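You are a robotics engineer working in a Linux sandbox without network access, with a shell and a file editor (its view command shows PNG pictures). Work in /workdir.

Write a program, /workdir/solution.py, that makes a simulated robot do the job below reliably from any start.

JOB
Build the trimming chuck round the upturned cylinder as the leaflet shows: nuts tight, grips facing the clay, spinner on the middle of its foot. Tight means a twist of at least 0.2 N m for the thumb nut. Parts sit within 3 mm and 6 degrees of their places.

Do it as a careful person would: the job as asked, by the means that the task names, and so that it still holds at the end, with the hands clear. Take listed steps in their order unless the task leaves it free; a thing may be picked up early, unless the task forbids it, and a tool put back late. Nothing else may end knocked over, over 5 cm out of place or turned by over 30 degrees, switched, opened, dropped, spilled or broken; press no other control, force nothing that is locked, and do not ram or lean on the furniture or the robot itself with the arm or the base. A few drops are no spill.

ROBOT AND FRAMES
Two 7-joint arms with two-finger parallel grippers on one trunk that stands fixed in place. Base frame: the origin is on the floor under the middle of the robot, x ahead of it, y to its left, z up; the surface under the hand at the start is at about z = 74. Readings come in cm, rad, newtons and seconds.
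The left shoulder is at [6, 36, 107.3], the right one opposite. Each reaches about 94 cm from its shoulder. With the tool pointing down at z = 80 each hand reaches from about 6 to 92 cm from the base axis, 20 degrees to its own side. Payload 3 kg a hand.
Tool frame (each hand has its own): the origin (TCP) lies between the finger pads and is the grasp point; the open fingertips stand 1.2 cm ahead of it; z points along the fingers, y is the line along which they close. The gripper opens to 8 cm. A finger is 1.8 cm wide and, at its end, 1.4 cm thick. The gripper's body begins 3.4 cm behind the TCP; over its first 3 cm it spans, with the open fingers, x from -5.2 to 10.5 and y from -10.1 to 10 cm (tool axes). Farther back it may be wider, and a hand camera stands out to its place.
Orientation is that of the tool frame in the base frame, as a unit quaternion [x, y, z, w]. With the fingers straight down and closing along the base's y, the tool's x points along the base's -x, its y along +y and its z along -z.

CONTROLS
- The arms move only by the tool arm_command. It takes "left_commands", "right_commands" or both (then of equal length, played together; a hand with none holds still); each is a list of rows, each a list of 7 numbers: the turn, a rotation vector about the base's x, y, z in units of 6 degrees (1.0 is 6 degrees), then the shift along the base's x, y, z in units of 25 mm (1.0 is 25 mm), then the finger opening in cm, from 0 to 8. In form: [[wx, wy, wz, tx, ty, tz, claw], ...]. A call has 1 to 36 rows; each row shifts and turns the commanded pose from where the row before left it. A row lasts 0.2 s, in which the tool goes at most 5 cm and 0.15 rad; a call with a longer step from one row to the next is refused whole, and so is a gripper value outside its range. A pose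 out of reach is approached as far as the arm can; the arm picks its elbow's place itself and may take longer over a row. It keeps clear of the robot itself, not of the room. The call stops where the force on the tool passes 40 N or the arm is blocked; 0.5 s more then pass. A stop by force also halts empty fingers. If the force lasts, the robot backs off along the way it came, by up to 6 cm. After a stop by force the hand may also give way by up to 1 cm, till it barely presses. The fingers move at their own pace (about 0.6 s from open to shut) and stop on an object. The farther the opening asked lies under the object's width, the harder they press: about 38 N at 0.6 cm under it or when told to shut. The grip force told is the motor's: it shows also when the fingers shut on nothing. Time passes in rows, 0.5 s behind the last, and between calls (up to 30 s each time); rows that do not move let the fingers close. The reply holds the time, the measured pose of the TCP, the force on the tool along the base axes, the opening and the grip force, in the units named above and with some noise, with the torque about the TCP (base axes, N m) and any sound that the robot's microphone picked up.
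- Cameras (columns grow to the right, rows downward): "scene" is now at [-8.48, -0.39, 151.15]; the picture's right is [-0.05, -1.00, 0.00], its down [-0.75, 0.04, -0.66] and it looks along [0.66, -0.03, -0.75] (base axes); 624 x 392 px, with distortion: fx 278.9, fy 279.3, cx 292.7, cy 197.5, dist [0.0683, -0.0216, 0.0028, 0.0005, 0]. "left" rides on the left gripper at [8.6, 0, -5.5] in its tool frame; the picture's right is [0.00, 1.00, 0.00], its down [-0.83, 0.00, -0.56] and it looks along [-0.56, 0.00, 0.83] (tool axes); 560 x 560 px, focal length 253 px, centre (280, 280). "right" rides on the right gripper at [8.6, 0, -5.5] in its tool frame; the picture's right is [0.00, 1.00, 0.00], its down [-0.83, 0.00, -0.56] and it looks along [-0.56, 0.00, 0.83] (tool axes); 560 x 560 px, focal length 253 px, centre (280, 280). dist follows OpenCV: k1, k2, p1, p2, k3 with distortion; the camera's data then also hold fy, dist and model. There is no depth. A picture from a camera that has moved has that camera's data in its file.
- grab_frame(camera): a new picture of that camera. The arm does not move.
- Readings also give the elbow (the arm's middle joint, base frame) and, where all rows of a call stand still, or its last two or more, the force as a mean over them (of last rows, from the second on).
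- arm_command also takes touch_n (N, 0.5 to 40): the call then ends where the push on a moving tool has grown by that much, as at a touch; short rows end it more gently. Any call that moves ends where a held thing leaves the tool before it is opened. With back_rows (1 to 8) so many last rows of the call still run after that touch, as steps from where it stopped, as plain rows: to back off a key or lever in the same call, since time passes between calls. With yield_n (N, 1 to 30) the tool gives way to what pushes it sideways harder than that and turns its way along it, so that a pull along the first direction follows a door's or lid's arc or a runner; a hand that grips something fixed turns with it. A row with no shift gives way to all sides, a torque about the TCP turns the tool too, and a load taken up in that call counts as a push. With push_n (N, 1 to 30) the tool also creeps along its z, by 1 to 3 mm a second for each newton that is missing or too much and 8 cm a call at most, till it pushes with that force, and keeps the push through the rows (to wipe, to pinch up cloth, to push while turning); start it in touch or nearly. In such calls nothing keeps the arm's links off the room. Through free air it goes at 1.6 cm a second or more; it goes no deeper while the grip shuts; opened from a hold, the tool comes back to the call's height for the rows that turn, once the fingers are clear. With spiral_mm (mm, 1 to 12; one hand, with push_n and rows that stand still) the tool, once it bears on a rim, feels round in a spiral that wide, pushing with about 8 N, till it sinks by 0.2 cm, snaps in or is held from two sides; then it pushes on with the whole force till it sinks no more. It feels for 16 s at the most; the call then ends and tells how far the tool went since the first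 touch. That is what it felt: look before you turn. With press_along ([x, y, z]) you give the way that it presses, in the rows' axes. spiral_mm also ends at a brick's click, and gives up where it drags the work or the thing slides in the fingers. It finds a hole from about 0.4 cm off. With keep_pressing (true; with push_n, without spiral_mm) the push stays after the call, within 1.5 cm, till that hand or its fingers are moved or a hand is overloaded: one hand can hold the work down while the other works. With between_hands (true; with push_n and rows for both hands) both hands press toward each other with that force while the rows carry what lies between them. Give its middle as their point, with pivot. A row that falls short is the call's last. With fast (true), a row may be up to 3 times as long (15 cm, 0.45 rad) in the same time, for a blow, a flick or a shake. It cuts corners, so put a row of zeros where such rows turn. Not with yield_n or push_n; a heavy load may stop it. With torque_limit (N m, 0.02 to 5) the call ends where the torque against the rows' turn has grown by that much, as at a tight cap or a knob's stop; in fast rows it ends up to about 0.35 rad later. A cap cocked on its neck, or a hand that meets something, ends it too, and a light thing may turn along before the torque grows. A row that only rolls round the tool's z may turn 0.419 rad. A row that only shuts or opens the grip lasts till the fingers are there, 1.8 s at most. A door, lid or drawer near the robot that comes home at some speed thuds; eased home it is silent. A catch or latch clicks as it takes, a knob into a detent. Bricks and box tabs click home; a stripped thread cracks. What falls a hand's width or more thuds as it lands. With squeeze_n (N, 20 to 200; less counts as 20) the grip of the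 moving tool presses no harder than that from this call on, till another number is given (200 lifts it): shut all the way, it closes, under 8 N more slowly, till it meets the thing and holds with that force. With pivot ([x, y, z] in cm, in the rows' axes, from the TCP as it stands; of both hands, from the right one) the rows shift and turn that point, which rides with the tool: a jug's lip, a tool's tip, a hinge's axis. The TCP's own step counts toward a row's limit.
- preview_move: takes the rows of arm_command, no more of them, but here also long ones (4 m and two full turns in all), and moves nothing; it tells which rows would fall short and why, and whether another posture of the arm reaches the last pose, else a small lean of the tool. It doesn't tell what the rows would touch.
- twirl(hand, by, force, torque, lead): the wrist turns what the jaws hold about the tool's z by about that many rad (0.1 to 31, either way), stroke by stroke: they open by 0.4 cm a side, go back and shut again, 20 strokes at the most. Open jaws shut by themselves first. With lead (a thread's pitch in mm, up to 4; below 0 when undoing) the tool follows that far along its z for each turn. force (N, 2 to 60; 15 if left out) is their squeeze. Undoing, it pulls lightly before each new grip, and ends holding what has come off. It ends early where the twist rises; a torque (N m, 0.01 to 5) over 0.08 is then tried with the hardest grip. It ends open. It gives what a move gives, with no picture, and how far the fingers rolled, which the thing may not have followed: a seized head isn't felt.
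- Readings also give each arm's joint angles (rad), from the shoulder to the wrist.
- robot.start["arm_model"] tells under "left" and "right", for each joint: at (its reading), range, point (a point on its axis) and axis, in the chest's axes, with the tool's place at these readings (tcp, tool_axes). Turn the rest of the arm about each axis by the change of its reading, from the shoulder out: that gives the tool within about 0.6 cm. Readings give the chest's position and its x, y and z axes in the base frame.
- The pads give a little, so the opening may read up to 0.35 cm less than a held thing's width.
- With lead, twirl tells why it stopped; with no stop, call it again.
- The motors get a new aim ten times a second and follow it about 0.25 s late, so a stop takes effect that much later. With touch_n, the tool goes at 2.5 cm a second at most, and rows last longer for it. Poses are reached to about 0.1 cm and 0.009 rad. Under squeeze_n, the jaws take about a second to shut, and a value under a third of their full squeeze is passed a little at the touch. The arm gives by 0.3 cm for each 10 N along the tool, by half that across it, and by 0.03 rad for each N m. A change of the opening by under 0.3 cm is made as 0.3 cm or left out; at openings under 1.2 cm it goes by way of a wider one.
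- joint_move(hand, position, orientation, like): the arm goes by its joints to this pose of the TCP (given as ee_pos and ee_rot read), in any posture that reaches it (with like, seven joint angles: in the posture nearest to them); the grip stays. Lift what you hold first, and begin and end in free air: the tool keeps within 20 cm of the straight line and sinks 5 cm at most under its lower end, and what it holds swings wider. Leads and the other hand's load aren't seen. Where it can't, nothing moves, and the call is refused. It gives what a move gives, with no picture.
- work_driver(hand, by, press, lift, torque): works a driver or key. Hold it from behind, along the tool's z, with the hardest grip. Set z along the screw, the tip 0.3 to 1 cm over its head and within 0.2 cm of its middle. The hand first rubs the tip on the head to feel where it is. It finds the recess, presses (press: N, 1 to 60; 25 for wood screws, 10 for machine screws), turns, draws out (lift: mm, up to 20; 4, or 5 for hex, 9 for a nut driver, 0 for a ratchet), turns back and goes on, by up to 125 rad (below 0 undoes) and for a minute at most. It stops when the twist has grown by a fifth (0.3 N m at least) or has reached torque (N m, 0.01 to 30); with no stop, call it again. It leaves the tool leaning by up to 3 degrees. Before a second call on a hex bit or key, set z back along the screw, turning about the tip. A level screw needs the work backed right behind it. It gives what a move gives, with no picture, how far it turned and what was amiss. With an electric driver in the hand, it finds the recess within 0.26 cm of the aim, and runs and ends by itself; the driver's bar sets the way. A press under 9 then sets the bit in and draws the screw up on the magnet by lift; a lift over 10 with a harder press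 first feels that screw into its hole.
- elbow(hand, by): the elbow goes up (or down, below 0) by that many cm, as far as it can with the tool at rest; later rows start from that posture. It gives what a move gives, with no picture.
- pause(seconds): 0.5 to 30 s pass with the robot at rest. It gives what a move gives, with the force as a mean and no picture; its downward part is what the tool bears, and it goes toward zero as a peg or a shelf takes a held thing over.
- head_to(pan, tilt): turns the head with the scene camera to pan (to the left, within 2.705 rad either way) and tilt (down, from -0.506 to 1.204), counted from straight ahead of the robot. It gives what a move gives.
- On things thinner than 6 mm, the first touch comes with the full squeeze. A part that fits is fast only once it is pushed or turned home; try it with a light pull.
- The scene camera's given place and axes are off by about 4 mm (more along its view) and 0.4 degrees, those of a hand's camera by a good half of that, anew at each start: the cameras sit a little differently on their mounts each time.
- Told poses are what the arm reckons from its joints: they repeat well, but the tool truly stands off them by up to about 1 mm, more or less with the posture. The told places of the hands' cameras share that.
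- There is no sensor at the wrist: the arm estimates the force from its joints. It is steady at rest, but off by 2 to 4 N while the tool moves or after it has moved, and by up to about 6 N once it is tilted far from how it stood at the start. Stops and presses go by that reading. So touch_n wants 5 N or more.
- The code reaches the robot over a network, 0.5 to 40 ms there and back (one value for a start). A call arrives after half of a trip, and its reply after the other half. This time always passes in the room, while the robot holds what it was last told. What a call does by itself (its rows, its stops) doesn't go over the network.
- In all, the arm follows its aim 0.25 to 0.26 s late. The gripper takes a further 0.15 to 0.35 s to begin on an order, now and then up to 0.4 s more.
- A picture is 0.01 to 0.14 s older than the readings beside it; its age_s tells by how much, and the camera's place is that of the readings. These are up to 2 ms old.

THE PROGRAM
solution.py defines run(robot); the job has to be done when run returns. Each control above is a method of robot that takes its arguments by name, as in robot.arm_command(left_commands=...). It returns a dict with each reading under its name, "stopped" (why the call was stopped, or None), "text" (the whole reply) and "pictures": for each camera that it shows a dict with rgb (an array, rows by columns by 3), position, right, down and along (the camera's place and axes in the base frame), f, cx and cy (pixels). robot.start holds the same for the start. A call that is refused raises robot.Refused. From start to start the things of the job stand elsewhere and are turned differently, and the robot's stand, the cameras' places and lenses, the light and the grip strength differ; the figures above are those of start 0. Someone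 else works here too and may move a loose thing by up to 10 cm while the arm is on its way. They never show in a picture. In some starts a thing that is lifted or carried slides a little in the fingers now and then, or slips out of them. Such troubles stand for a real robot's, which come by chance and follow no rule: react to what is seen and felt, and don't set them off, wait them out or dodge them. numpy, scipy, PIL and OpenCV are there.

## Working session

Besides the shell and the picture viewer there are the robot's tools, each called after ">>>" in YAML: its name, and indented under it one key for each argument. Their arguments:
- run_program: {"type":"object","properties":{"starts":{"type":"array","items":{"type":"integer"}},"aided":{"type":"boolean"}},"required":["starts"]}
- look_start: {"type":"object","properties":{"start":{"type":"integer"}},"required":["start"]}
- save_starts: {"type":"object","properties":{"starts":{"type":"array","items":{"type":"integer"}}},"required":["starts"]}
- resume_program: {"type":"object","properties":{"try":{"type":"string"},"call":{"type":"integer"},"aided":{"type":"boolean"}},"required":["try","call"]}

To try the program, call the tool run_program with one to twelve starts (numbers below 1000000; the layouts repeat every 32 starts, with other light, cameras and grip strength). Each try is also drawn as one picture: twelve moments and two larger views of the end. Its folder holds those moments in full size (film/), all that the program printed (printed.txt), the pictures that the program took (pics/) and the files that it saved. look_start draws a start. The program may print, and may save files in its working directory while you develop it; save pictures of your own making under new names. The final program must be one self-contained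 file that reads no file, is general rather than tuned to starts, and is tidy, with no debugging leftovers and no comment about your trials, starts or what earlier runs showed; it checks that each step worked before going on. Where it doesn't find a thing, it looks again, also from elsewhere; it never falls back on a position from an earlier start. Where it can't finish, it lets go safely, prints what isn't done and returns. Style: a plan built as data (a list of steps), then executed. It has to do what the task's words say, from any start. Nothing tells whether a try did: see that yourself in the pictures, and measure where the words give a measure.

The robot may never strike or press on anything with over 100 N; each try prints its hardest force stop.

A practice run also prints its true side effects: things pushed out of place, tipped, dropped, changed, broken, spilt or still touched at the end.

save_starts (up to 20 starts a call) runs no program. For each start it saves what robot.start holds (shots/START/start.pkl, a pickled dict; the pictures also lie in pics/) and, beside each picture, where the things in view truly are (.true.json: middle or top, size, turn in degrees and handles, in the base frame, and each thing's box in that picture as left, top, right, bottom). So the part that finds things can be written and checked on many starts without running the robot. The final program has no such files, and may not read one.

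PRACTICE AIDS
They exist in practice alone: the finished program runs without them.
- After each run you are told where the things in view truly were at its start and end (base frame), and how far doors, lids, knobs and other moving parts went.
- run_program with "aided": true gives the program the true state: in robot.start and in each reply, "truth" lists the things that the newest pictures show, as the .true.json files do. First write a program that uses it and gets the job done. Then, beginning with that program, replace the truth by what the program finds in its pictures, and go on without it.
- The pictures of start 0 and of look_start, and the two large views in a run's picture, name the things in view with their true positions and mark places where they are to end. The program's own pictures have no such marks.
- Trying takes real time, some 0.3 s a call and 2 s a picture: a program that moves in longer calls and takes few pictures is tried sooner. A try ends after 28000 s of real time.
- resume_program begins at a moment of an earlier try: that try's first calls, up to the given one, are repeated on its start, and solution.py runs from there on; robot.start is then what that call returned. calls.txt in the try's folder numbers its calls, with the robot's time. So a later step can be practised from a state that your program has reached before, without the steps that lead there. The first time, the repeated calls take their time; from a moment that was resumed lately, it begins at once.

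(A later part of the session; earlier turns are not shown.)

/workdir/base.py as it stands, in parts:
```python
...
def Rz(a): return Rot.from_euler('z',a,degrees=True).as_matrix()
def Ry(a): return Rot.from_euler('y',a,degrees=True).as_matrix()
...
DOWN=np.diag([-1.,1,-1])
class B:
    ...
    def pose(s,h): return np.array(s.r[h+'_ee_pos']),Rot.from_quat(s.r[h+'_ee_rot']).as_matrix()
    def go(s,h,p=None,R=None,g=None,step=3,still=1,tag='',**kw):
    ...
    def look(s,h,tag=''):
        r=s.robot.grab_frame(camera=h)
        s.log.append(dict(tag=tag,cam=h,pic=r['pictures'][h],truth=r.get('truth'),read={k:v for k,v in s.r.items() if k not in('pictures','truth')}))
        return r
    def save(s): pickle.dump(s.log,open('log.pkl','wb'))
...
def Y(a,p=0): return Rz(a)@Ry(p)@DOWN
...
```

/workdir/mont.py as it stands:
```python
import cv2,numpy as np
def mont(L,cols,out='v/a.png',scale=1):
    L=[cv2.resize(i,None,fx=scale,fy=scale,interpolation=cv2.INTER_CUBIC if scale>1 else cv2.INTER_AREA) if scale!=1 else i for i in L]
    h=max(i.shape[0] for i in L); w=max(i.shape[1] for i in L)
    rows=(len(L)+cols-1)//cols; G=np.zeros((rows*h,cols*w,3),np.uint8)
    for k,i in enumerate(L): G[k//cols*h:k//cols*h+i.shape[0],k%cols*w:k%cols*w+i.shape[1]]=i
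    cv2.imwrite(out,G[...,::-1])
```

>>> resume_program:
  try: "runs/010_start2"
  call: 108
  aided: true

```text
start 2: the program ran to its end; ended at 365 s after 27 calls; force stops 0; side effects: none; picture: runs/011_start2/film.png
truly, at the start (base frame, cm): chuck plate middle [66.4, 9.0, 76.6], turned -98.0 degrees; chuck slider middle [89.8, 34.2, 74.9], turned 29.0 degrees; chuck rod middle [76.0, 41.0, 77.9], turned -90.0 degrees; rubber grip middle [64.2, -15.4, 75.9], turned 155.0 degrees; chuck slider middle [66.0, 34.5, 75.8], turned 0.0 degrees; chuck rod middle [76.0, 34.5, 77.9], turned -90.0 degrees; rubber grip middle [55.3, -15.4, 75.9], turned 132.0 degrees; chuck slider middle [65.8, 50.9, 74.9], turned -179.0 degrees; chuck rod middle [76.0, 28.0, 77.9], turned -90.0 degrees; rubber grip middle [39.9, -12.0, 75.0], turned 52.0 degrees; rim cushion middle [82.0, -31.2, 74.5], turned -10.0 degrees; leather-hard cylinder middle [76.6, -17.9, 79.1], turned -101.0 degrees; trimming spinner middle [65.4, -23.3, 75.6], turned -86.0 degrees; thumb nut middle [73.1, 46.5, 75.2], turned 174.0 degrees; thumb nut middle [49.6, 34.0, 74.7], turned 56.0 degrees; thumb nut middle [69.3, 29.7, 75.6], turned 40.0 degrees
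truly, at the end (base frame, cm): chuck plate middle [66.4, 9.1, 76.6], turned -98.0 degrees; chuck slider middle [89.8, 34.2, 74.9], turned 29.0 degrees; chuck rod middle [76.0, 41.0, 77.9], turned -90.0 degrees; rubber grip middle [64.2, -15.4, 75.9], turned 155.0 degrees; chuck slider middle [63.6, 15.8, 77.1], turned 112.0 degrees; chuck rod middle [64.3, 14.0, 79.2], turned -158.0 degrees; rubber grip middle [64.6, 13.4, 81.8], turned 112.0 degrees; chuck slider middle [65.8, 50.9, 74.9], turned -179.0 degrees; chuck rod middle [76.0, 28.0, 77.9], turned -90.0 degrees; rubber grip middle [39.9, -12.0, 75.0], turned 52.0 degrees; rim cushion middle [66.4, 9.1, 76.7], turned 41.0 degrees; leather-hard cylinder middle [66.5, 9.1, 81.4], turned -79.0 degrees; trimming spinner middle [66.4, 9.0, 86.4], turned -64.0 degrees; thumb nut middle [73.1, 46.5, 75.2], turned 174.0 degrees; thumb nut middle [62.8, 17.8, 78.7], turned 55.0 degrees; thumb nut middle [69.3, 29.7, 75.6], turned 40.0 degrees
.03 0.   0.18] [0. 0. 0.] F [0.0, -1.6, 10.0] T [-0.15, 0.39, 0.02] w 2.24 36.4  
dn r 333.7 [64.5  14.21 83.84] err [0.03 0.02 0.18] [ 0.1 -0.1 -0. ] F [-0.2, -2.3, 13.4] T [-0.19, 0.45, 0.05] w 2.24 35.4  
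dn r 335.3 [64.52 14.22 83.82] err [0.02 0.01 0.18] [ 0.  -0.2 -0.6] F [-0.8, -3.4, 16.4] T [-0.14, 0.4, 0.03] w 2.24 36.0  
dn r 336.8 [64.5  14.2  83.37] err [-0.02 -0.02 -0.25] [-0.  -0.   0.2] F [0.3, -4.5, 10.1] T [-0.28, 0.38, 0.05] w 2.26 35.7  
dn r 338.3 [64.44 14.11 82.64] err [-0.06 -0.09 -0.53] [-0.1  0.1 -0.2] F [2.0, -0.1, 5.3] T [-0.06, 0.4, 0.03] w 2.34 35.5  
dn r 339.9 [64.45 14.12 82.63] err [0.01 0.01 0.19] [0. 0. 0.] F [1.0, -0.9, 8.8] T [-0.05, 0.45, 0.02] w 2.34 35.9  
dn r 341.4 [64.48 14.14 82.63] err [0.03 0.02 0.2 ] [0. 0. 0.] F [-0.3, -1.9, 12.3] T [-0.07, 0.48, 0.04] w 2.34 36.2  
  TRUTH [('r grip', [64.2, -15.4, 75.9], 155.0, 0), ('r grip', [64.7, 13.5, 81.8], 111.0, 0), ('r grip', [39.9, -12.0, 75.0], 52.0, 0)]
open r 344.1 [64.45 14.1  82.65] err [-0.03 -0.04  0.02] [0.1 0.1 0. ] F [3.1, 0.0, -0.5] T [0.07, 0.31, 0.07] w 3.44 0.1  
  TRUTH [('r grip', [64.2, -15.4, 75.9], 155.0, 0), ('r grip', [64.6, 13.4, 81.8], 112.0, 0), ('r grip', [39.9, -12.0, 75.0], 52.0, 0)]
  TRUTH [('r grip', [64.2, -15.4, 75.9], 155.0, 0), ('r grip', [64.6, 13.4, 81.8], 112.0, 0), ('r grip', [39.9, -12.0, 75.0], 52.0, 0)]
grip r 354.1 [ 65.42 -23.32  76.32] err [ 0.01 -0.02 -0.02] [0.1 0.  0.2] F [2.3, -0.1, 1.9] T [0.11, 0.22, 0.03] w 3.62 18.3  
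  TRUTH [('pinner', [66.3, 9.0, 88.5], -64.0, 0)]
down r 362.1 [66.44  9.03 87.14] err [ 0.01 -0.07  0.94] [ 0.2 -0.2  0.4] F [2.0, -0.7, 2.1] T [0.24, 0.19, 0.06] w 3.62 18.2 stopped in row 14 (right hand): the force on the tool changed by as much as was asked; the commanded pose now  
  TRUTH [('pinner', [66.4, 9.0, 86.4], -64.0, 0)]
  TRUTH [(' plate', [66.4, 9.1, 76.6], -98.0, 0), ('slider', [89.8, 34.2, 74.9], 29.0, 0), ('ck rod', [76.0, 41.0, 77.9], -90.0, 0), ('r grip', [64.2, -15.4, 75.9], 155.0, 0), ('slider', [63.6, 15.8, 77.1], 112.0, 0), ('ck rod', [64.3, 14.0, 79.2], -158.0, 0), ('r grip', [64.6, 13.4, 81.8], 112.0, 0), ('slider', [65.8, 50.9, 74.9], -179.0, 0), ('ck rod', [76.0, 28.0, 77.9], -90.0, 0), ('r grip', [39.9, -12.0, 75.0], 52.0, 0), ('ushion', [66.4, 9.1, 76.7], 41.0, 0), ('linder', [66.5, 9.1, 81.4], -79.0, 0), ('pinner', [66.4, 9.0, 86.4], -64.0, 0), ('mb nut', [73.1, 46.5, 75.2], 174.0, 90), ('mb nut', [62.8, 17.8, 78.7], 55.0, 0), ('mb nut', [69.3, 29.7, 75.6], 40.0, 0)]
```

```bash
cd /workdir; cut -c1-200 runs/011_start2/printed.txt | head -10;  python3 -c "
import pickle,glob
from mont import *
L=pickle.load(open('runs/011_start2/log.pkl','rb'))
mont([l['pic']['rgb'][::-1,::-1][70:400,100:460] for l in L],4,scale=1.1)
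"
```

```text
dn r 329.1 [64.46 14.17 83.89] err [ 0.01 -0.05  0.18] [ 0.2  0.  -0. ] F [1.4, -0.2, 4.2] T [0.03, 0.2, -0.08] w 2.24 36.0  
dn r 330.6 [64.44 14.19 83.88] err [-0.02  0.02  0.19] [-0.2 -0.   0. ] F [1.7, -0.6, 7.6] T [-0.1, 0.36, 0.0] w 2.24 35.9  
dn r 332.2 [64.47 14.19 83.86] err [0.03 0.   0.18] [0. 0. 0.] F [0.0, -1.6, 10.0] T [-0.15, 0.39, 0.02] w 2.24 36.4  
dn r 333.7 [64.5  14.21 83.84] err [0.03 0.02 0.18] [ 0.1 -0.1 -0. ] F [-0.2, -2.3, 13.4] T [-0.19, 0.45, 0.05] w 2.24 35.4  
dn r 335.3 [64.52 14.22 83.82] err [0.02 0.01 0.18] [ 0.  -0.2 -0.6] F [-0.8, -3.4, 16.4] T [-0.14, 0.4, 0.03] w 2.24 36.0  
dn r 336.8 [64.5  14.2  83.37] err [-0.02 -0.02 -0.25] [-0.  -0.   0.2] F [0.3, -4.5, 10.1] T [-0.28, 0.38, 0.05] w 2.26 35.7  
dn r 338.3 [64.44 14.11 82.64] err [-0.06 -0.09 -0.53] [-0.1  0.1 -0.2] F [2.0, -0.1, 5.3] T [-0.06, 0.4, 0.03] w 2.34 35.5  
dn r 339.9 [64.45 14.12 82.63] err [0.01 0.01 0.19] [0. 0. 0.] F [1.0, -0.9, 8.8] T [-0.05, 0.45, 0.02] w 2.34 35.9  
dn r 341.4 [64.48 14.14 82.63] err [0.03 0.02 0.2 ] [0. 0. 0.] F [-0.3, -1.9, 12.3] T [-0.07, 0.48, 0.04] w 2.34 36.2  
  TRUTH [('r grip', [64.2, -15.4, 75.9], 155.0, 0), ('r grip', [64.7, 13.5, 81.8], 111.0, 0), ('r grip', [39.9, -12.0, 75.0], 52.0, 0)]
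```

View /workdir/v/a.png

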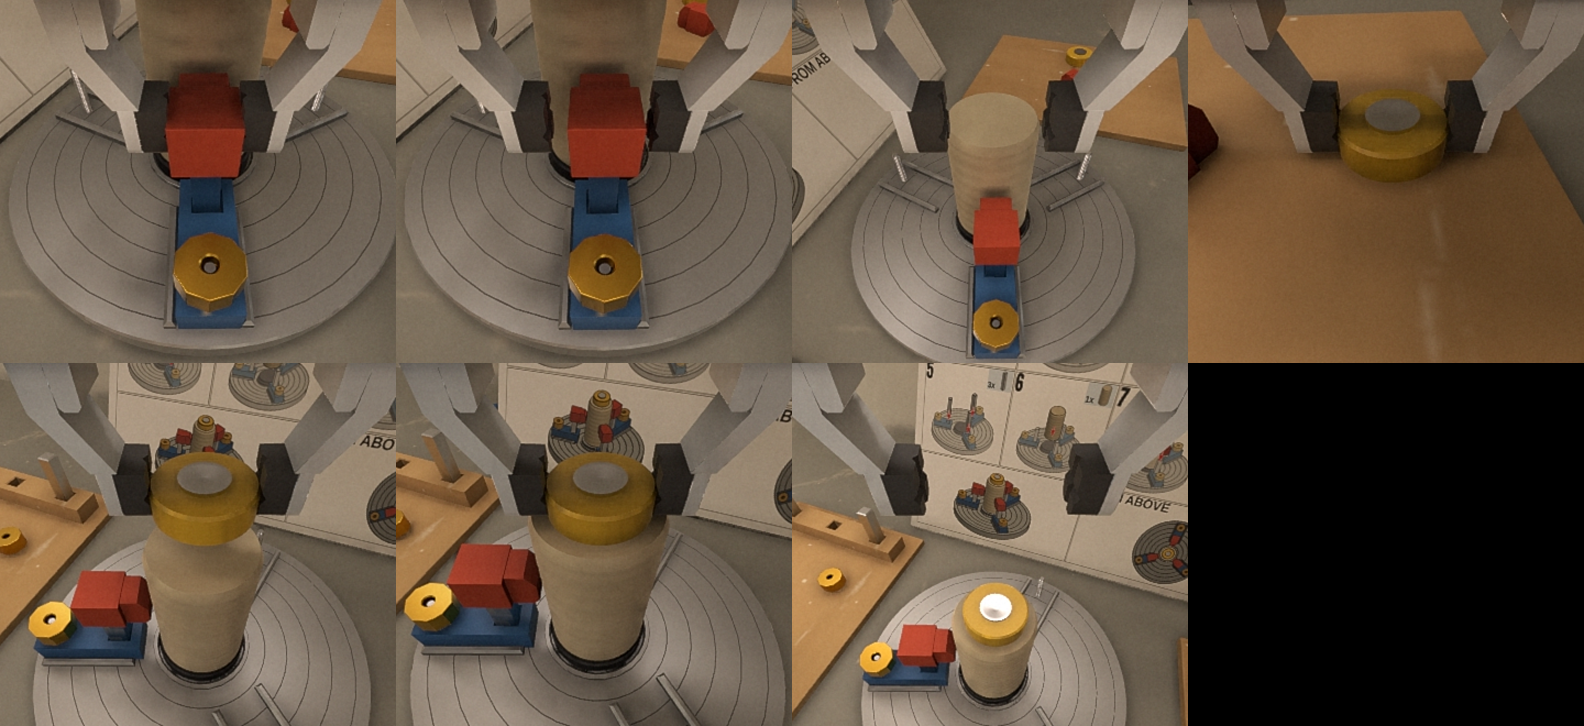

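```bash
cd /workdir
cat base.py - > solution.py <<'E'
SH={'left':np.array([6,36,107.3]),'right':np.array([6,-36,107.3])}
def stretch(h,p,R):
    z=R[:,2]; v=SH[h]-(p-20.7*z); a=v@z; return np.hypot(a,np.sqrt(v@v-a*a)-8.8)
def head(h,p): return np.degrees(np.arctan2(p[1]-SH[h][1],p[0]-6))
def run(robot):
    b=B(robot); T=list(robot.start['truth'])
    def view(h,t,yaw,d,tag,lean=0):
        hd=head(h,t)
        for l in range(lean,45,4):
            R=Rz(hd)@Ry(-l)@Rz(yaw)@DOWN; p=t-d*R[:,2]
            if stretch(h,p,R)<70: break
        b.go(h,p,R,step=4.5); b.look(h,tag)
    b.go('right',[38,-48,106],Y(0),step=4.5)
    for h,views in (('left',[(46,22,102),(48,48,102),(72,45,100),(72,22,100)]),('right',[(46,-35,102),(46,-5,102),(70,-8,100),(72,-35,100)])):
        for p in views: b.go(h,p,Y(0),step=4.5); b.look(h,'survey')
        P=np.array([t['centre'] for t in T if 'plate' in t['name']][0])
        for yaw,d,lean in [(0,14,0),(-70,12,8),(0,14,20),(70,12,8)]: view(h,P,yaw,d,'plate',lean)
        for t in sorted(T,key=lambda t:t['centre'][0]):
            if ('plate' in t['name'] or 'board' in t['name'] or 'leaf' in t['name']): continue
            if (h=='left')!=any(k in t['name'] for k in('slider','nut','rod')): continue
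            c=np.array(t['centre']); d=9 if 'cyl' not in t['name'] else 12
            if h=='right': d+=2
            for yaw in ((-30,30) if 'rod' not in t['name'] else (0,)): view(h,c,yaw,d,'close '+t['name']+' '+json.dumps(t['centre']))
        b.go(h,b.pose(h)[0]+8*Z,step=4.5)
        b.go(h,[38,48 if h=='left' else -48,106],Y(0),step=4.5)
    b.save()
E
```

```text
(no output)
```

>>> run_program:
  starts: [0,1,3,4,5,7]
  aided: true

```text
start 0: the program ran to its end; ended at 109 s after 91 calls; force stops 0; side effects: none; picture: runs/012_start0/film.png
truly, at the start (base frame, cm): chuck plate middle [69.5, 2.0, 76.6], turned -93.0 degrees; chuck slider middle [52.2, 39.7, 74.9], turned 20.0 degrees; chuck rod middle [81.0, 36.0, 77.9], turned -90.0 degrees; rubber grip middle [50.9, -24.8, 75.0], turned 141.0 degrees; chuck slider middle [71.0, 29.5, 75.8], turned 0.0 degrees; chuck rod middle [81.0, 29.5, 77.9], turned -90.0 degrees; rubber grip middle [77.6, -16.0, 75.9], turned -37.0 degrees; chuck slider middle [81.2, 42.5, 75.4], turned 104.0 degrees; chuck rod middle [81.0, 23.0, 77.9], turned -90.0 degrees; rubber grip middle [51.0, -32.8, 75.0], turned 37.0 degrees; rim cushion middle [84.4, -32.0, 75.4], turned -67.0 degrees; leather-hard cylinder middle [66.3, -15.3, 79.1], turned -120.0 degrees; trimming spinner middle [71.2, -28.2, 75.6], turned -90.0 degrees; thumb nut middle [50.8, 17.4, 74.7], turned 109.0 degrees; thumb nut middle [66.6, 17.8, 75.0], turned 137.0 degrees; thumb nut middle [73.8, 44.3, 74.7], turned 75.0 degrees
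truly, at the end (base frame, cm): chuck plate middle [69.5, 2.0, 76.6], turned -93.0 degrees; chuck slider middle [52.2, 39.7, 74.9], turned 20.0 degrees; chuck rod middle [81.0, 36.0, 77.9], turned -90.0 degrees; rubber grip middle [50.9, -24.8, 75.0], turned 141.0 degrees; chuck slider middle [71.0, 29.5, 75.8], turned 0.0 degrees; chuck rod middle [81.0, 29.5, 77.9], turned -90.0 degrees; rubber grip middle [77.6, -16.0, 75.9], turned -37.0 degrees; chuck slider middle [81.2, 42.5, 75.4], turned 104.0 degrees; chuck rod middle [81.0, 23.0, 77.9], turned -90.0 degrees; rubber grip middle [51.0, -32.8, 75.0], turned 37.0 degrees; rim cushion middle [84.4, -32.0, 75.4], turned -67.0 degrees; leather-hard cylinder middle [66.3, -15.3, 79.1], turned -120.0 degrees; trimming spinner middle [71.2, -28.2, 75.6], turned -90.0 degrees; thumb nut middle [50.8, 17.4, 74.7], turned 109.0 degrees; thumb nut middle [66.6, 17.8, 75.0], turned 137.0 degrees; thumb nut middle [73.8, 44.3, 74.7], turned 75.0 degrees

start 1: the program ran to its end; ended at 109 s after 91 calls; force stops 0; side effects: none; picture: runs/012_start1/film.png
truly, at the start (base frame, cm): chuck plate middle [70.3, 4.0, 76.6], turned -88.0 degrees; chuck slider middle [91.2, 38.5, 74.9], turned 44.0 degrees; chuck rod middle [81.0, 36.0, 77.9], turned -90.0 degrees; rubber grip middle [70.9, -35.2, 75.5], turned 125.0 degrees; chuck slider middle [71.0, 29.5, 75.8], turned 0.0 degrees; chuck rod middle [81.0, 29.5, 77.9], turned -90.0 degrees; rubber grip middle [77.5, -11.9, 75.5], turned -167.0 degrees; chuck slider middle [65.3, 23.8, 75.8], turned -13.0 degrees; chuck rod middle [81.0, 23.0, 77.9], turned -90.0 degrees; rubber grip middle [75.5, -35.4, 75.5], turned 90.0 degrees; rim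 cushion middle [55.6, -39.6, 74.5], turned -23.0 degrees; leather-hard cylinder middle [62.6, -27.5, 79.1], turned 84.0 degrees; trimming spinner middle [71.5, -28.5, 75.6], turned -90.0 degrees; thumb nut middle [68.5, 44.4, 74.7], turned -175.0 degrees; thumb nut middle [79.3, 43.5, 74.7], turned -75.0 degrees; thumb nut middle [51.6, 29.5, 74.7], turned -136.0 degrees
truly, at the end (base frame, cm): chuck plate middle [70.3, 4.0, 76.6], turned -88.0 degrees; chuck slider middle [91.2, 38.5, 74.9], turned 44.0 degrees; chuck rod middle [81.0, 36.0, 77.9], turned -90.0 degrees; rubber grip middle [70.9, -35.2, 75.5], turned 125.0 degrees; chuck slider middle [71.0, 29.5, 75.8], turned 0.0 degrees; chuck rod middle [81.0, 29.5, 77.9], turned -90.0 degrees; rubber grip middle [77.5, -11.9, 75.5], turned -167.0 degrees; chuck slider middle [65.3, 23.8, 75.8], turned -13.0 degrees; chuck rod middle [81.0, 23.0, 77.9], turned -90.0 degrees; rubber grip middle [75.5, -35.4, 75.5], turned 90.0 degrees; rim cushion middle [55.6, -39.6, 74.5], turned -23.0 degrees; leather-hard cylinder middle [62.6, -27.5, 79.1], turned 84.0 degrees; trimming spinner middle [71.5, -28.5, 75.6], turned -90.0 degrees; thumb nut middle [68.5, 44.4, 74.7], turned -175.0 degrees; thumb nut middle [79.3, 43.5, 74.7], turned -75.0 degrees; thumb nut middle [51.6, 29.5, 74.7], turned -136.0 degrees

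start 3: the program ran to its end; ended at 113 s after 91 calls; force stops 2, the hardest at 40 N; side effects: none; picture: runs/012_start3/film.png
truly, at the start (base frame, cm): chuck plate middle [68.1, 19.9, 76.6], turned -86.0 degrees; chuck slider middle [37.4, 51.7, 74.9], turned -83.0 degrees; chuck rod middle [76.0, 51.0, 77.9], turned -90.0 degrees; rubber grip middle [65.3, -1.3, 75.9], turned 91.0 degrees; chuck slider middle [66.0, 44.5, 75.8], turned 0.0 degrees; chuck rod middle [76.0, 44.5, 77.9], turned -90.0 degrees; rubber grip middle [72.8, -18.6, 75.9], turned -56.0 degrees; chuck slider middle [49.6, 41.9, 74.9], turned 107.0 degrees; chuck rod middle [76.0, 38.0, 77.9], turned -90.0 degrees; rubber grip middle [47.9, -22.1, 75.0], turned 102.0 degrees; rim cushion middle [71.5, 1.6, 75.4], turned -88.0 degrees; leather-hard cylinder middle [74.8, -11.9, 79.1], turned 91.0 degrees; trimming spinner middle [66.5, -13.5, 75.6], turned -90.0 degrees; thumb nut middle [72.4, 42.5, 75.6], turned -114.0 degrees; thumb nut middle [47.1, 26.8, 74.7], turned -120.0 degrees; thumb nut middle [68.3, 61.2, 74.7], turned -144.0 degrees
truly, at the end (base frame, cm): chuck plate middle [68.1, 19.9, 76.6], turned -86.0 degrees; chuck slider middle [37.4, 51.7, 74.9], turned -83.0 degrees; chuck rod middle [76.0, 51.0, 77.9], turned -90.0 degrees; rubber grip middle [65.3, -1.3, 75.9], turned 91.0 degrees; chuck slider middle [66.0, 44.5, 75.8], turned 0.0 degrees; chuck rod middle [76.0, 44.5, 77.9], turned -90.0 degrees; rubber grip middle [72.8, -18.6, 75.9], turned -56.0 degrees; chuck slider middle [49.6, 41.9, 74.9], turned 107.0 degrees; chuck rod middle [76.0, 38.0, 77.9], turned -90.0 degrees; rubber grip middle [47.9, -22.1, 75.0], turned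 102.0 degrees; rim cushion middle [71.5, 1.6, 75.4], turned -88.0 degrees; leather-hard cylinder middle [74.8, -11.9, 79.1], turned 91.0 degrees; trimming spinner middle [66.5, -13.5, 75.6], turned -90.0 degrees; thumb nut middle [72.4, 42.5, 75.6], turned -114.0 degrees; thumb nut middle [47.1, 26.8, 74.7], turned -120.0 degrees; thumb nut middle [68.3, 61.2, 74.7], turned -144.0 degrees
 r 2.4 [ 39.7  -43.38 105.67] err [ 1.7   4.62 -0.33] [ 0.7 -0.3  0.7] F [-1.5, 3.1, -0.3] T [-0.26, -0.13, 0.2] w 8.01 0.1 stopped in row 10 (right hand): the force on the tool passed its limit at 40 N (the readings are from after th 
 r 112.7 [ 42.35 -43.41 105.42] err [ 4.35  4.59 -0.58] [-0.2 -0.3  6.4] F [2.7, 2.7, -2.7] T [-0.19, 0.11, 0.22] w 8.01 0.1 stopped in row 12 (right hand): the force on the tool passed its limit at 40 N (the readings are from after th

start 4: the program ran to its end; ended at 109 s after 91 calls; force stops 0; side effects: none; picture: runs/012_start4/film.png
truly, at the start (base frame, cm): chuck plate middle [65.5, 13.0, 76.6], turned -90.0 degrees; chuck slider middle [46.1, 47.4, 74.9], turned 36.0 degrees; chuck rod middle [76.0, 46.0, 77.9], turned -90.0 degrees; rubber grip middle [40.9, -21.0, 75.0], turned -36.0 degrees; chuck slider middle [66.0, 39.5, 75.8], turned 0.0 degrees; chuck rod middle [76.0, 39.5, 77.9], turned -90.0 degrees; rubber grip middle [58.9, -2.0, 75.6], turned -63.0 degrees; chuck slider middle [65.8, 46.0, 75.8], turned -47.0 degrees; chuck rod middle [76.0, 33.0, 77.9], turned -90.0 degrees; rubber grip middle [66.4, -32.2, 75.0], turned 136.0 degrees; rim cushion middle [56.9, -13.2, 75.4], turned -88.0 degrees; leather-hard cylinder middle [86.7, -18.2, 76.7], turned 92.0 degrees; trimming spinner middle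 [66.5, -18.5, 75.6], turned -90.0 degrees; thumb nut middle [88.5, 45.1, 74.7], turned -18.0 degrees; thumb nut middle [44.3, 40.5, 74.7], turned -177.0 degrees; thumb nut middle [61.8, 57.3, 74.7], turned -168.0 degrees
truly, at the end (base frame, cm): chuck plate middle [65.5, 13.0, 76.6], turned -90.0 degrees; chuck slider middle [46.1, 47.4, 74.9], turned 36.0 degrees; chuck rod middle [76.0, 46.0, 77.9], turned -90.0 degrees; rubber grip middle [40.9, -21.0, 75.0], turned -36.0 degrees; chuck slider middle [66.0, 39.5, 75.8], turned 0.0 degrees; chuck rod middle [76.0, 39.5, 77.9], turned -90.0 degrees; rubber grip middle [58.9, -2.0, 75.6], turned -63.0 degrees; chuck slider middle [65.8, 46.0, 75.8], turned -47.0 degrees; chuck rod middle [76.0, 33.0, 77.9], turned -90.0 degrees; rubber grip middle [66.4, -32.2, 75.0], turned 136.0 degrees; rim cushion middle [56.9, -13.2, 75.4], turned -88.0 degrees; leather-hard cylinder middle [86.7, -18.2, 76.7], turned 92.0 degrees; trimming spinner middle [66.5, -18.5, 75.6], turned -90.0 degrees; thumb nut middle [88.5, 45.1, 74.7], turned -18.0 degrees; thumb nut middle [44.3, 40.5, 74.7], turned -177.0 degrees; thumb nut middle [61.8, 57.3, 74.7], turned -168.0 degrees

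start 5: the program ran to its end; ended at 109 s after 91 calls; force stops 0; side effects: none; picture: runs/012_start5/film.png
truly, at the start (base frame, cm): chuck plate middle [65.3, 2.0, 76.6], turned -85.0 degrees; chuck slider middle [54.9, 40.7, 75.7], turned 99.0 degrees; chuck rod middle [76.0, 36.0, 77.9], turned -90.0 degrees; rubber grip middle [59.4, -31.4, 75.9], turned -105.0 degrees; chuck slider middle [66.0, 29.5, 75.8], turned 0.0 degrees; chuck rod middle [76.0, 29.5, 77.9], turned -90.0 degrees; rubber grip middle [58.2, -15.5, 75.9], turned -75.0 degrees; chuck slider middle [76.5, 46.8, 74.9], turned 83.0 degrees; chuck rod middle [76.0, 23.0, 77.9], turned -90.0 degrees; rubber grip middle [75.6, -32.7, 75.9], turned -76.0 degrees; rim cushion middle [46.8, -18.5, 74.5], turned -91.0 degrees; leather-hard cylinder middle [70.8, -17.1, 79.1], turned 142.0 degrees; trimming spinner middle [66.5, -28.5, 75.6], turned -90.0 degrees; thumb nut middle [68.8, 41.5, 75.2], turned -91.0 degrees; thumb nut middle [44.9, 30.6, 74.7], turned 148.0 degrees; thumb nut middle [85.9, 37.2, 74.7], turned 108.0 degrees
truly, at the end (base frame, cm): chuck plate middle [65.3, 2.0, 76.6], turned -85.0 degrees; chuck slider middle [54.9, 40.7, 75.7], turned 99.0 degrees; chuck rod middle [76.0, 36.0, 77.9], turned -90.0 degrees; rubber grip middle [59.4, -31.4, 75.9], turned -105.0 degrees; chuck slider middle [66.0, 29.5, 75.8], turned 0.0 degrees; chuck rod middle [76.0, 29.5, 77.9], turned -90.0 degrees; rubber grip middle [58.2, -15.5, 75.9], turned -75.0 degrees; chuck slider middle [76.5, 46.8, 74.9], turned 83.0 degrees; chuck rod middle [76.0, 23.0, 77.9], turned -90.0 degrees; rubber grip middle [75.6, -32.7, 75.9], turned -76.0 degrees; rim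 cushion middle [46.8, -18.5, 74.5], turned -91.0 degrees; leather-hard cylinder middle [70.8, -17.1, 79.1], turned 142.0 degrees; trimming spinner middle [66.5, -28.5, 75.6], turned -90.0 degrees; thumb nut middle [68.8, 41.5, 75.2], turned -91.0 degrees; thumb nut middle [44.9, 30.6, 74.7], turned 148.0 degrees; thumb nut middle [85.9, 37.2, 74.7], turned 108.0 degrees

start 7: the program ran to its end; ended at 109 s after 91 calls; force stops 0; side effects: none; picture: runs/012_start7/film.png
truly, at the start (base frame, cm): chuck plate middle [72.3, 4.1, 76.6], turned -94.0 degrees; chuck slider middle [53.2, 18.3, 74.9], turned 25.0 degrees; chuck rod middle [81.0, 36.0, 77.9], turned -90.0 degrees; rubber grip middle [79.8, -33.3, 75.9], turned -84.0 degrees; chuck slider middle [71.0, 29.5, 75.8], turned 0.0 degrees; chuck rod middle [81.0, 29.5, 77.9], turned -90.0 degrees; rubber grip middle [72.9, -11.1, 75.0], turned 2.0 degrees; chuck slider middle [72.1, 44.6, 74.9], turned 148.0 degrees; chuck rod middle [81.0, 23.0, 77.9], turned -90.0 degrees; rubber grip middle [79.5, -10.8, 75.2], turned -1.0 degrees; rim cushion middle [64.5, -16.5, 75.4], turned 158.0 degrees; leather-hard cylinder middle [53.2, -35.4, 78.2], turned -148.0 degrees; trimming spinner middle [71.5, -28.5, 75.6], turned -90.0 degrees; thumb nut middle [64.0, 21.7, 75.6], turned -109.0 degrees; thumb nut middle [92.6, 42.3, 74.7], turned 99.0 degrees; thumb nut middle [54.8, 43.2, 74.7], turned 68.0 degrees
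truly, at the end (base frame, cm): chuck plate middle [72.3, 4.1, 76.6], turned -94.0 degrees; chuck slider middle [53.2, 18.3, 74.9], turned 25.0 degrees; chuck rod middle [81.0, 36.0, 77.9], turned -90.0 degrees; rubber grip middle [79.8, -33.3, 75.9], turned -84.0 degrees; chuck slider middle [71.0, 29.5, 75.8], turned 0.0 degrees; chuck rod middle [81.0, 29.5, 77.9], turned -90.0 degrees; rubber grip middle [72.9, -11.1, 75.0], turned 2.0 degrees; chuck slider middle [72.1, 44.6, 74.9], turned 148.0 degrees; chuck rod middle [81.0, 23.0, 77.9], turned -90.0 degrees; rubber grip middle [79.5, -10.8, 75.2], turned -1.0 degrees; rim cushion middle [64.5, -16.5, 75.4], turned 158.0 degrees; leather-hard cylinder middle [53.2, -35.4, 78.2], turned -148.0 degrees; trimming spinner middle [71.5, -28.5, 75.6], turned -90.0 degrees; thumb nut middle [64.0, 21.7, 75.6], turned -109.0 degrees; thumb nut middle [92.6, 42.3, 74.7], turned 99.0 degrees; thumb nut middle [54.8, 43.2, 74.7], turned 68.0 degrees
```

```bash
cd /workdir; ls runs; du -sh runs; df -h . | tail -1
```

```text
002_start1
003_start0
004_start0
005_start2
006_start2
007_start2
008_start2
009_start2
010_start2
011_start2
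012_start0
012_start1
012_start3
012_start4
012_start5
012_start7
553M	runs
/dev/vda        252G  2.0G   80G   3% /
```

```bash
cd /workdir && ls && cat base.py && cat m1.py && cat m2.py && ls runs
```

```text
base.py
m1.py
m2.py
m3.py
mont.py
pics
q5.npy
runs
shots
solution.py
start0
tab.py
v
import numpy as np, time, pickle, json
from scipy.spatial.transform import Rotation as Rot
def Rz(a): return Rot.from_euler('z',a,degrees=True).as_matrix()
def Ry(a): return Rot.from_euler('y',a,degrees=True).as_matrix()
def Rx(a): return Rot.from_euler('x',a,degrees=True).as_matrix()
DOWN=np.diag([-1.,1,-1])
class B:
    def __init__(s,robot):
        s.robot=robot; s.r=robot.start; s.g={'left':8,'right':8}; s.log=[]; s.cmd={}
        if 'left_ee_pos' not in s.r: s.r=robot.pause(seconds=0.5)
        for h in s.g: s.g[h]=8 if s.r[h+'_finger_force']<3 and s.r[h+'_gripper_width']>7.8 else (0 if s.r[h+'_finger_force']>3 else s.r[h+'_gripper_width'])
    def pose(s,h): return np.array(s.r[h+'_ee_pos']),Rot.from_quat(s.r[h+'_ee_rot']).as_matrix()
    def go(s,h,p=None,R=None,g=None,step=3,still=1,tag='',**kw):
        p0,R0=s.pose(h)
        c=s.cmd.get(h)
        if c is not None and np.linalg.norm(c[0]-p0)<.15: p0,R0=c[0]*.7+p0*.3,c[1]
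        if p is None:p=p0
        if R is None:R=R0
        if g is not None: s.g[h]=g
        g=s.g[h]
        w=Rot.from_matrix(R@R0.T).as_rotvec(); d=np.array(p)-p0
        n=int(max(1,np.ceil(np.linalg.norm(d)/step),np.ceil(np.linalg.norm(w)/0.14)))
        rows=[list(w/n/np.radians(6))+list(d/n/2.5)+[g]]*n+[[0]*6+[g]]*still
        s.r=s.robot.arm_command(**{h+'_commands':rows},**kw)
        s.cmd[h]=None if s.r['stopped'] or 'push_n' in kw else (np.array(p,float),R)
        s.show(h,tag,p,R)
    def show(s,h,tag='',p=None,R=None):
        r=s.r; p1,R1=s.pose(h)
        e='' if p is None else f'err {np.round(p1-p,2)} {np.round(np.degrees(Rot.from_matrix(R1@R.T).as_rotvec()),1)}'
        extra={k:v for k,v in r.items() if not (k.startswith(('left','right','chest','head')) or k in('text','t','truth','pictures','stopped'))}
        if tag or r['stopped']: print(tag,h[0],r['t'],p1,e,'F',r[h+'_wrist_force'],'T',r[h+'_ft_torque'],'w',r[h+'_gripper_width'],r[h+'_finger_force'],(r['stopped'] or '')[:110],{k:v for k,v in extra.items() if not k.startswith('stop')} or '')
    def look(s,h,tag=''):
        r=s.robot.grab_frame(camera=h)
        s.log.append(dict(tag=tag,cam=h,pic=r['pictures'][h],truth=r.get('truth'),read={k:v for k,v in s.r.items() if k not in('pictures','truth')}))
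        return r
    def save(s): pickle.dump(s.log,open('log.pkl','wb'))
    def truth(s,h,name):
        r=s.look(h,'t_'+name); print('  TRUTH',[(t['name'][-6:],t['centre'],t['yaw'],t['tilt']) for t in r['truth'] if name in t['name']])
    def call(s,h,name,**kw):
        s.r=getattr(s.robot,name)(**kw); s.cmd[h]=None; s.show(h,name)
def Y(a,p=0): return Rz(a)@Ry(p)@DOWN
def U(a): return np.array([np.cos(np.radians(a)),np.sin(np.radians(a)),0])
Z=np.array([0,0,1.])
import pickle,numpy as np,cv2
from mont import *
from scipy.spatial.transform import Rotation as Rot
from scipy.optimize import least_squares
from scipy.ndimage import map_coordinates,gaussian_filter
L=pickle.load(open('runs/005_start2/log.pkl','rb'))
V=[l['pic'] for l in L if l['tag'] in('plate','stud')]
def cam(p,d=np.zeros(6)):
    R=np.array([p['right'],p['down'],p['along']]).T
    u,_,vt=np.linalg.svd(R);R=u@vt
    return np.array(p['position'])+R@d[:3],R@Rot.from_rotvec(d[3:]).as_matrix()
def proj(p,X,d=np.zeros(6)):
    c,R=cam(p,d);Y=(X-c)@R;return Y[...,:2]/Y[...,2:]*p['f']+[p['cx']-.5,p['cy']-.5]
if __name__=='__main__':
  out=[]
  for p in V[1],V[6]:
    a=np.radians(-8);g=np.arange(-12,12,0.03);x,y=np.meshgrid(g,g)
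    X=np.stack([66.4+x*np.cos(a)+y*np.sin(a),9+x*np.sin(a)-y*np.cos(a),75.6+0*x],-1)
    uv=proj(p,X).astype(np.float32);im=cv2.remap(p['rgb'],uv[...,0],uv[...,1],cv2.INTER_CUBIC)
    for k in range(-12,13): cv2.line(im,(int((k+12)/.03),395),(int((k+12)/.03),405),(255,0,0));cv2.line(im,(395,int((k+12)/.03)),(405,int((k+12)/.03)),(255,0,0))
    out.append(im)
  mont(out,2)
from m1 import *
G=[gaussian_filter(np.log(p['rgb'].astype(float).mean(2)+5),0.6) for p in V]
th=np.radians(np.arange(0,360,2.)); keep=np.abs((np.degrees(th)+8+60)%120-60)>26; th=th[keep]
def pts(q,th=th,dr=0):
    return np.concatenate([np.stack([q[6]+(r+dr)*np.cos(th),q[7]+(r+dr)*np.sin(th),q[8]+0*th],-1) for r in q[9:14]])
q=np.r_[np.zeros(6),66.4,9,76.1,4.5,6,7.5,9,10.5]
for it,w in enumerate([6,5,3,2,2]):
    O=[]
    for p,g in zip(V,G):
        uv=proj(p,pts(q),q[:6]);t=proj(p,pts(q,th+.01),q[:6])-uv;t/=np.linalg.norm(t,axis=1,keepdims=True);n=t[:,::-1]*[1,-1]
        s=np.arange(-w-2,w+2.01,.25);S=uv[:,None]+s[:,None]*n[:,None]
        pr=sum(map_coordinates(g,[S[...,1]+k*t[:,1:],S[...,0]+k*t[:,:1]],order=3,mode='nearest') for k in(-1.5,-.5,.5,1.5))/4
        r=np.minimum(pr[:,:-16],pr[:,16:])-pr[:,8:-8];r2=(pr[:,:-16]+pr[:,16:])/2-pr[:,8:-8];k=r2.argmax(1).clip(1,r.shape[1]-2);i=np.arange(len(k))
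        off=s[8:-8][k]+.25*.5*(r2[i,k-1]-r2[i,k+1])/(r2[i,k-1]-2*r2[i,k]+r2[i,k+1]+1e-9)
        ok=(r[i,k]>.04)&(uv>5).all(1)&(uv[:,1]<345)&(uv[:,0]<555)&(abs(off)<w)
        O.append((ok,uv+off[:,None]*n,n))
    def res(q,each=False):
        r=[((proj(p,pts(q),q[:6])-m)*n).sum(1)[ok] for p,(ok,m,n) in zip(V,O)]
        return r if each else np.concatenate(r)
    q=least_squares(res,q,loss='cauchy',f_scale=w/6).x;print(np.round(q[:3],3),np.round(np.degrees(q[3:6]),3),np.round(q[6:],3),np.median(abs(res(q))))
for p,(ok,m,n) in zip(V,O):
    f=lambda e:((proj(p,pts(q)+e,q[:6])-m)*n).sum(1)[ok]
    e=least_squares(f,np.zeros(3),loss='cauchy',f_scale=.3).x
    f6=lambda e:((proj(p,pts(q),q[:6]+e)-m)*n).sum(1)[ok]
    print(ok.sum(),np.round(e,3),np.round(np.median(abs(f(e*0))),2),np.round(np.median(abs(f(e))),2))
np.save('q5.npy',q)
out=[]
for p in V[1],V[11]:
    a=np.radians(-8 if p is V[1] else 112);x,y=np.meshgrid(np.arange(2,12,0.0125),np.arange(-3,3,0.0125))
    X=np.stack([q[6]+x*np.cos(a)+y*np.sin(a),q[7]+x*np.sin(a)-y*np.cos(a),q[8]+0*x],-1)
    uv=proj(p,X,q[:6]).astype(np.float32);im=cv2.remap(p['rgb'],uv[...,0],uv[...,1],cv2.INTER_CUBIC)
    for k in np.arange(0,10,.5): cv2.line(im,(int(k*80),235),(int(k*80),245),(255,0,0));cv2.line(im,(395,int(k*80)),(405,int(k*80)),(255,0,0))
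    out.append(im)
mont(out,2)
002_start1
003_start0
004_start0
005_start2
006_start2
007_start2
008_start2
009_start2
010_start2
011_start2
012_start0
012_start1
012_start3
012_start4
012_start5
012_start7
```

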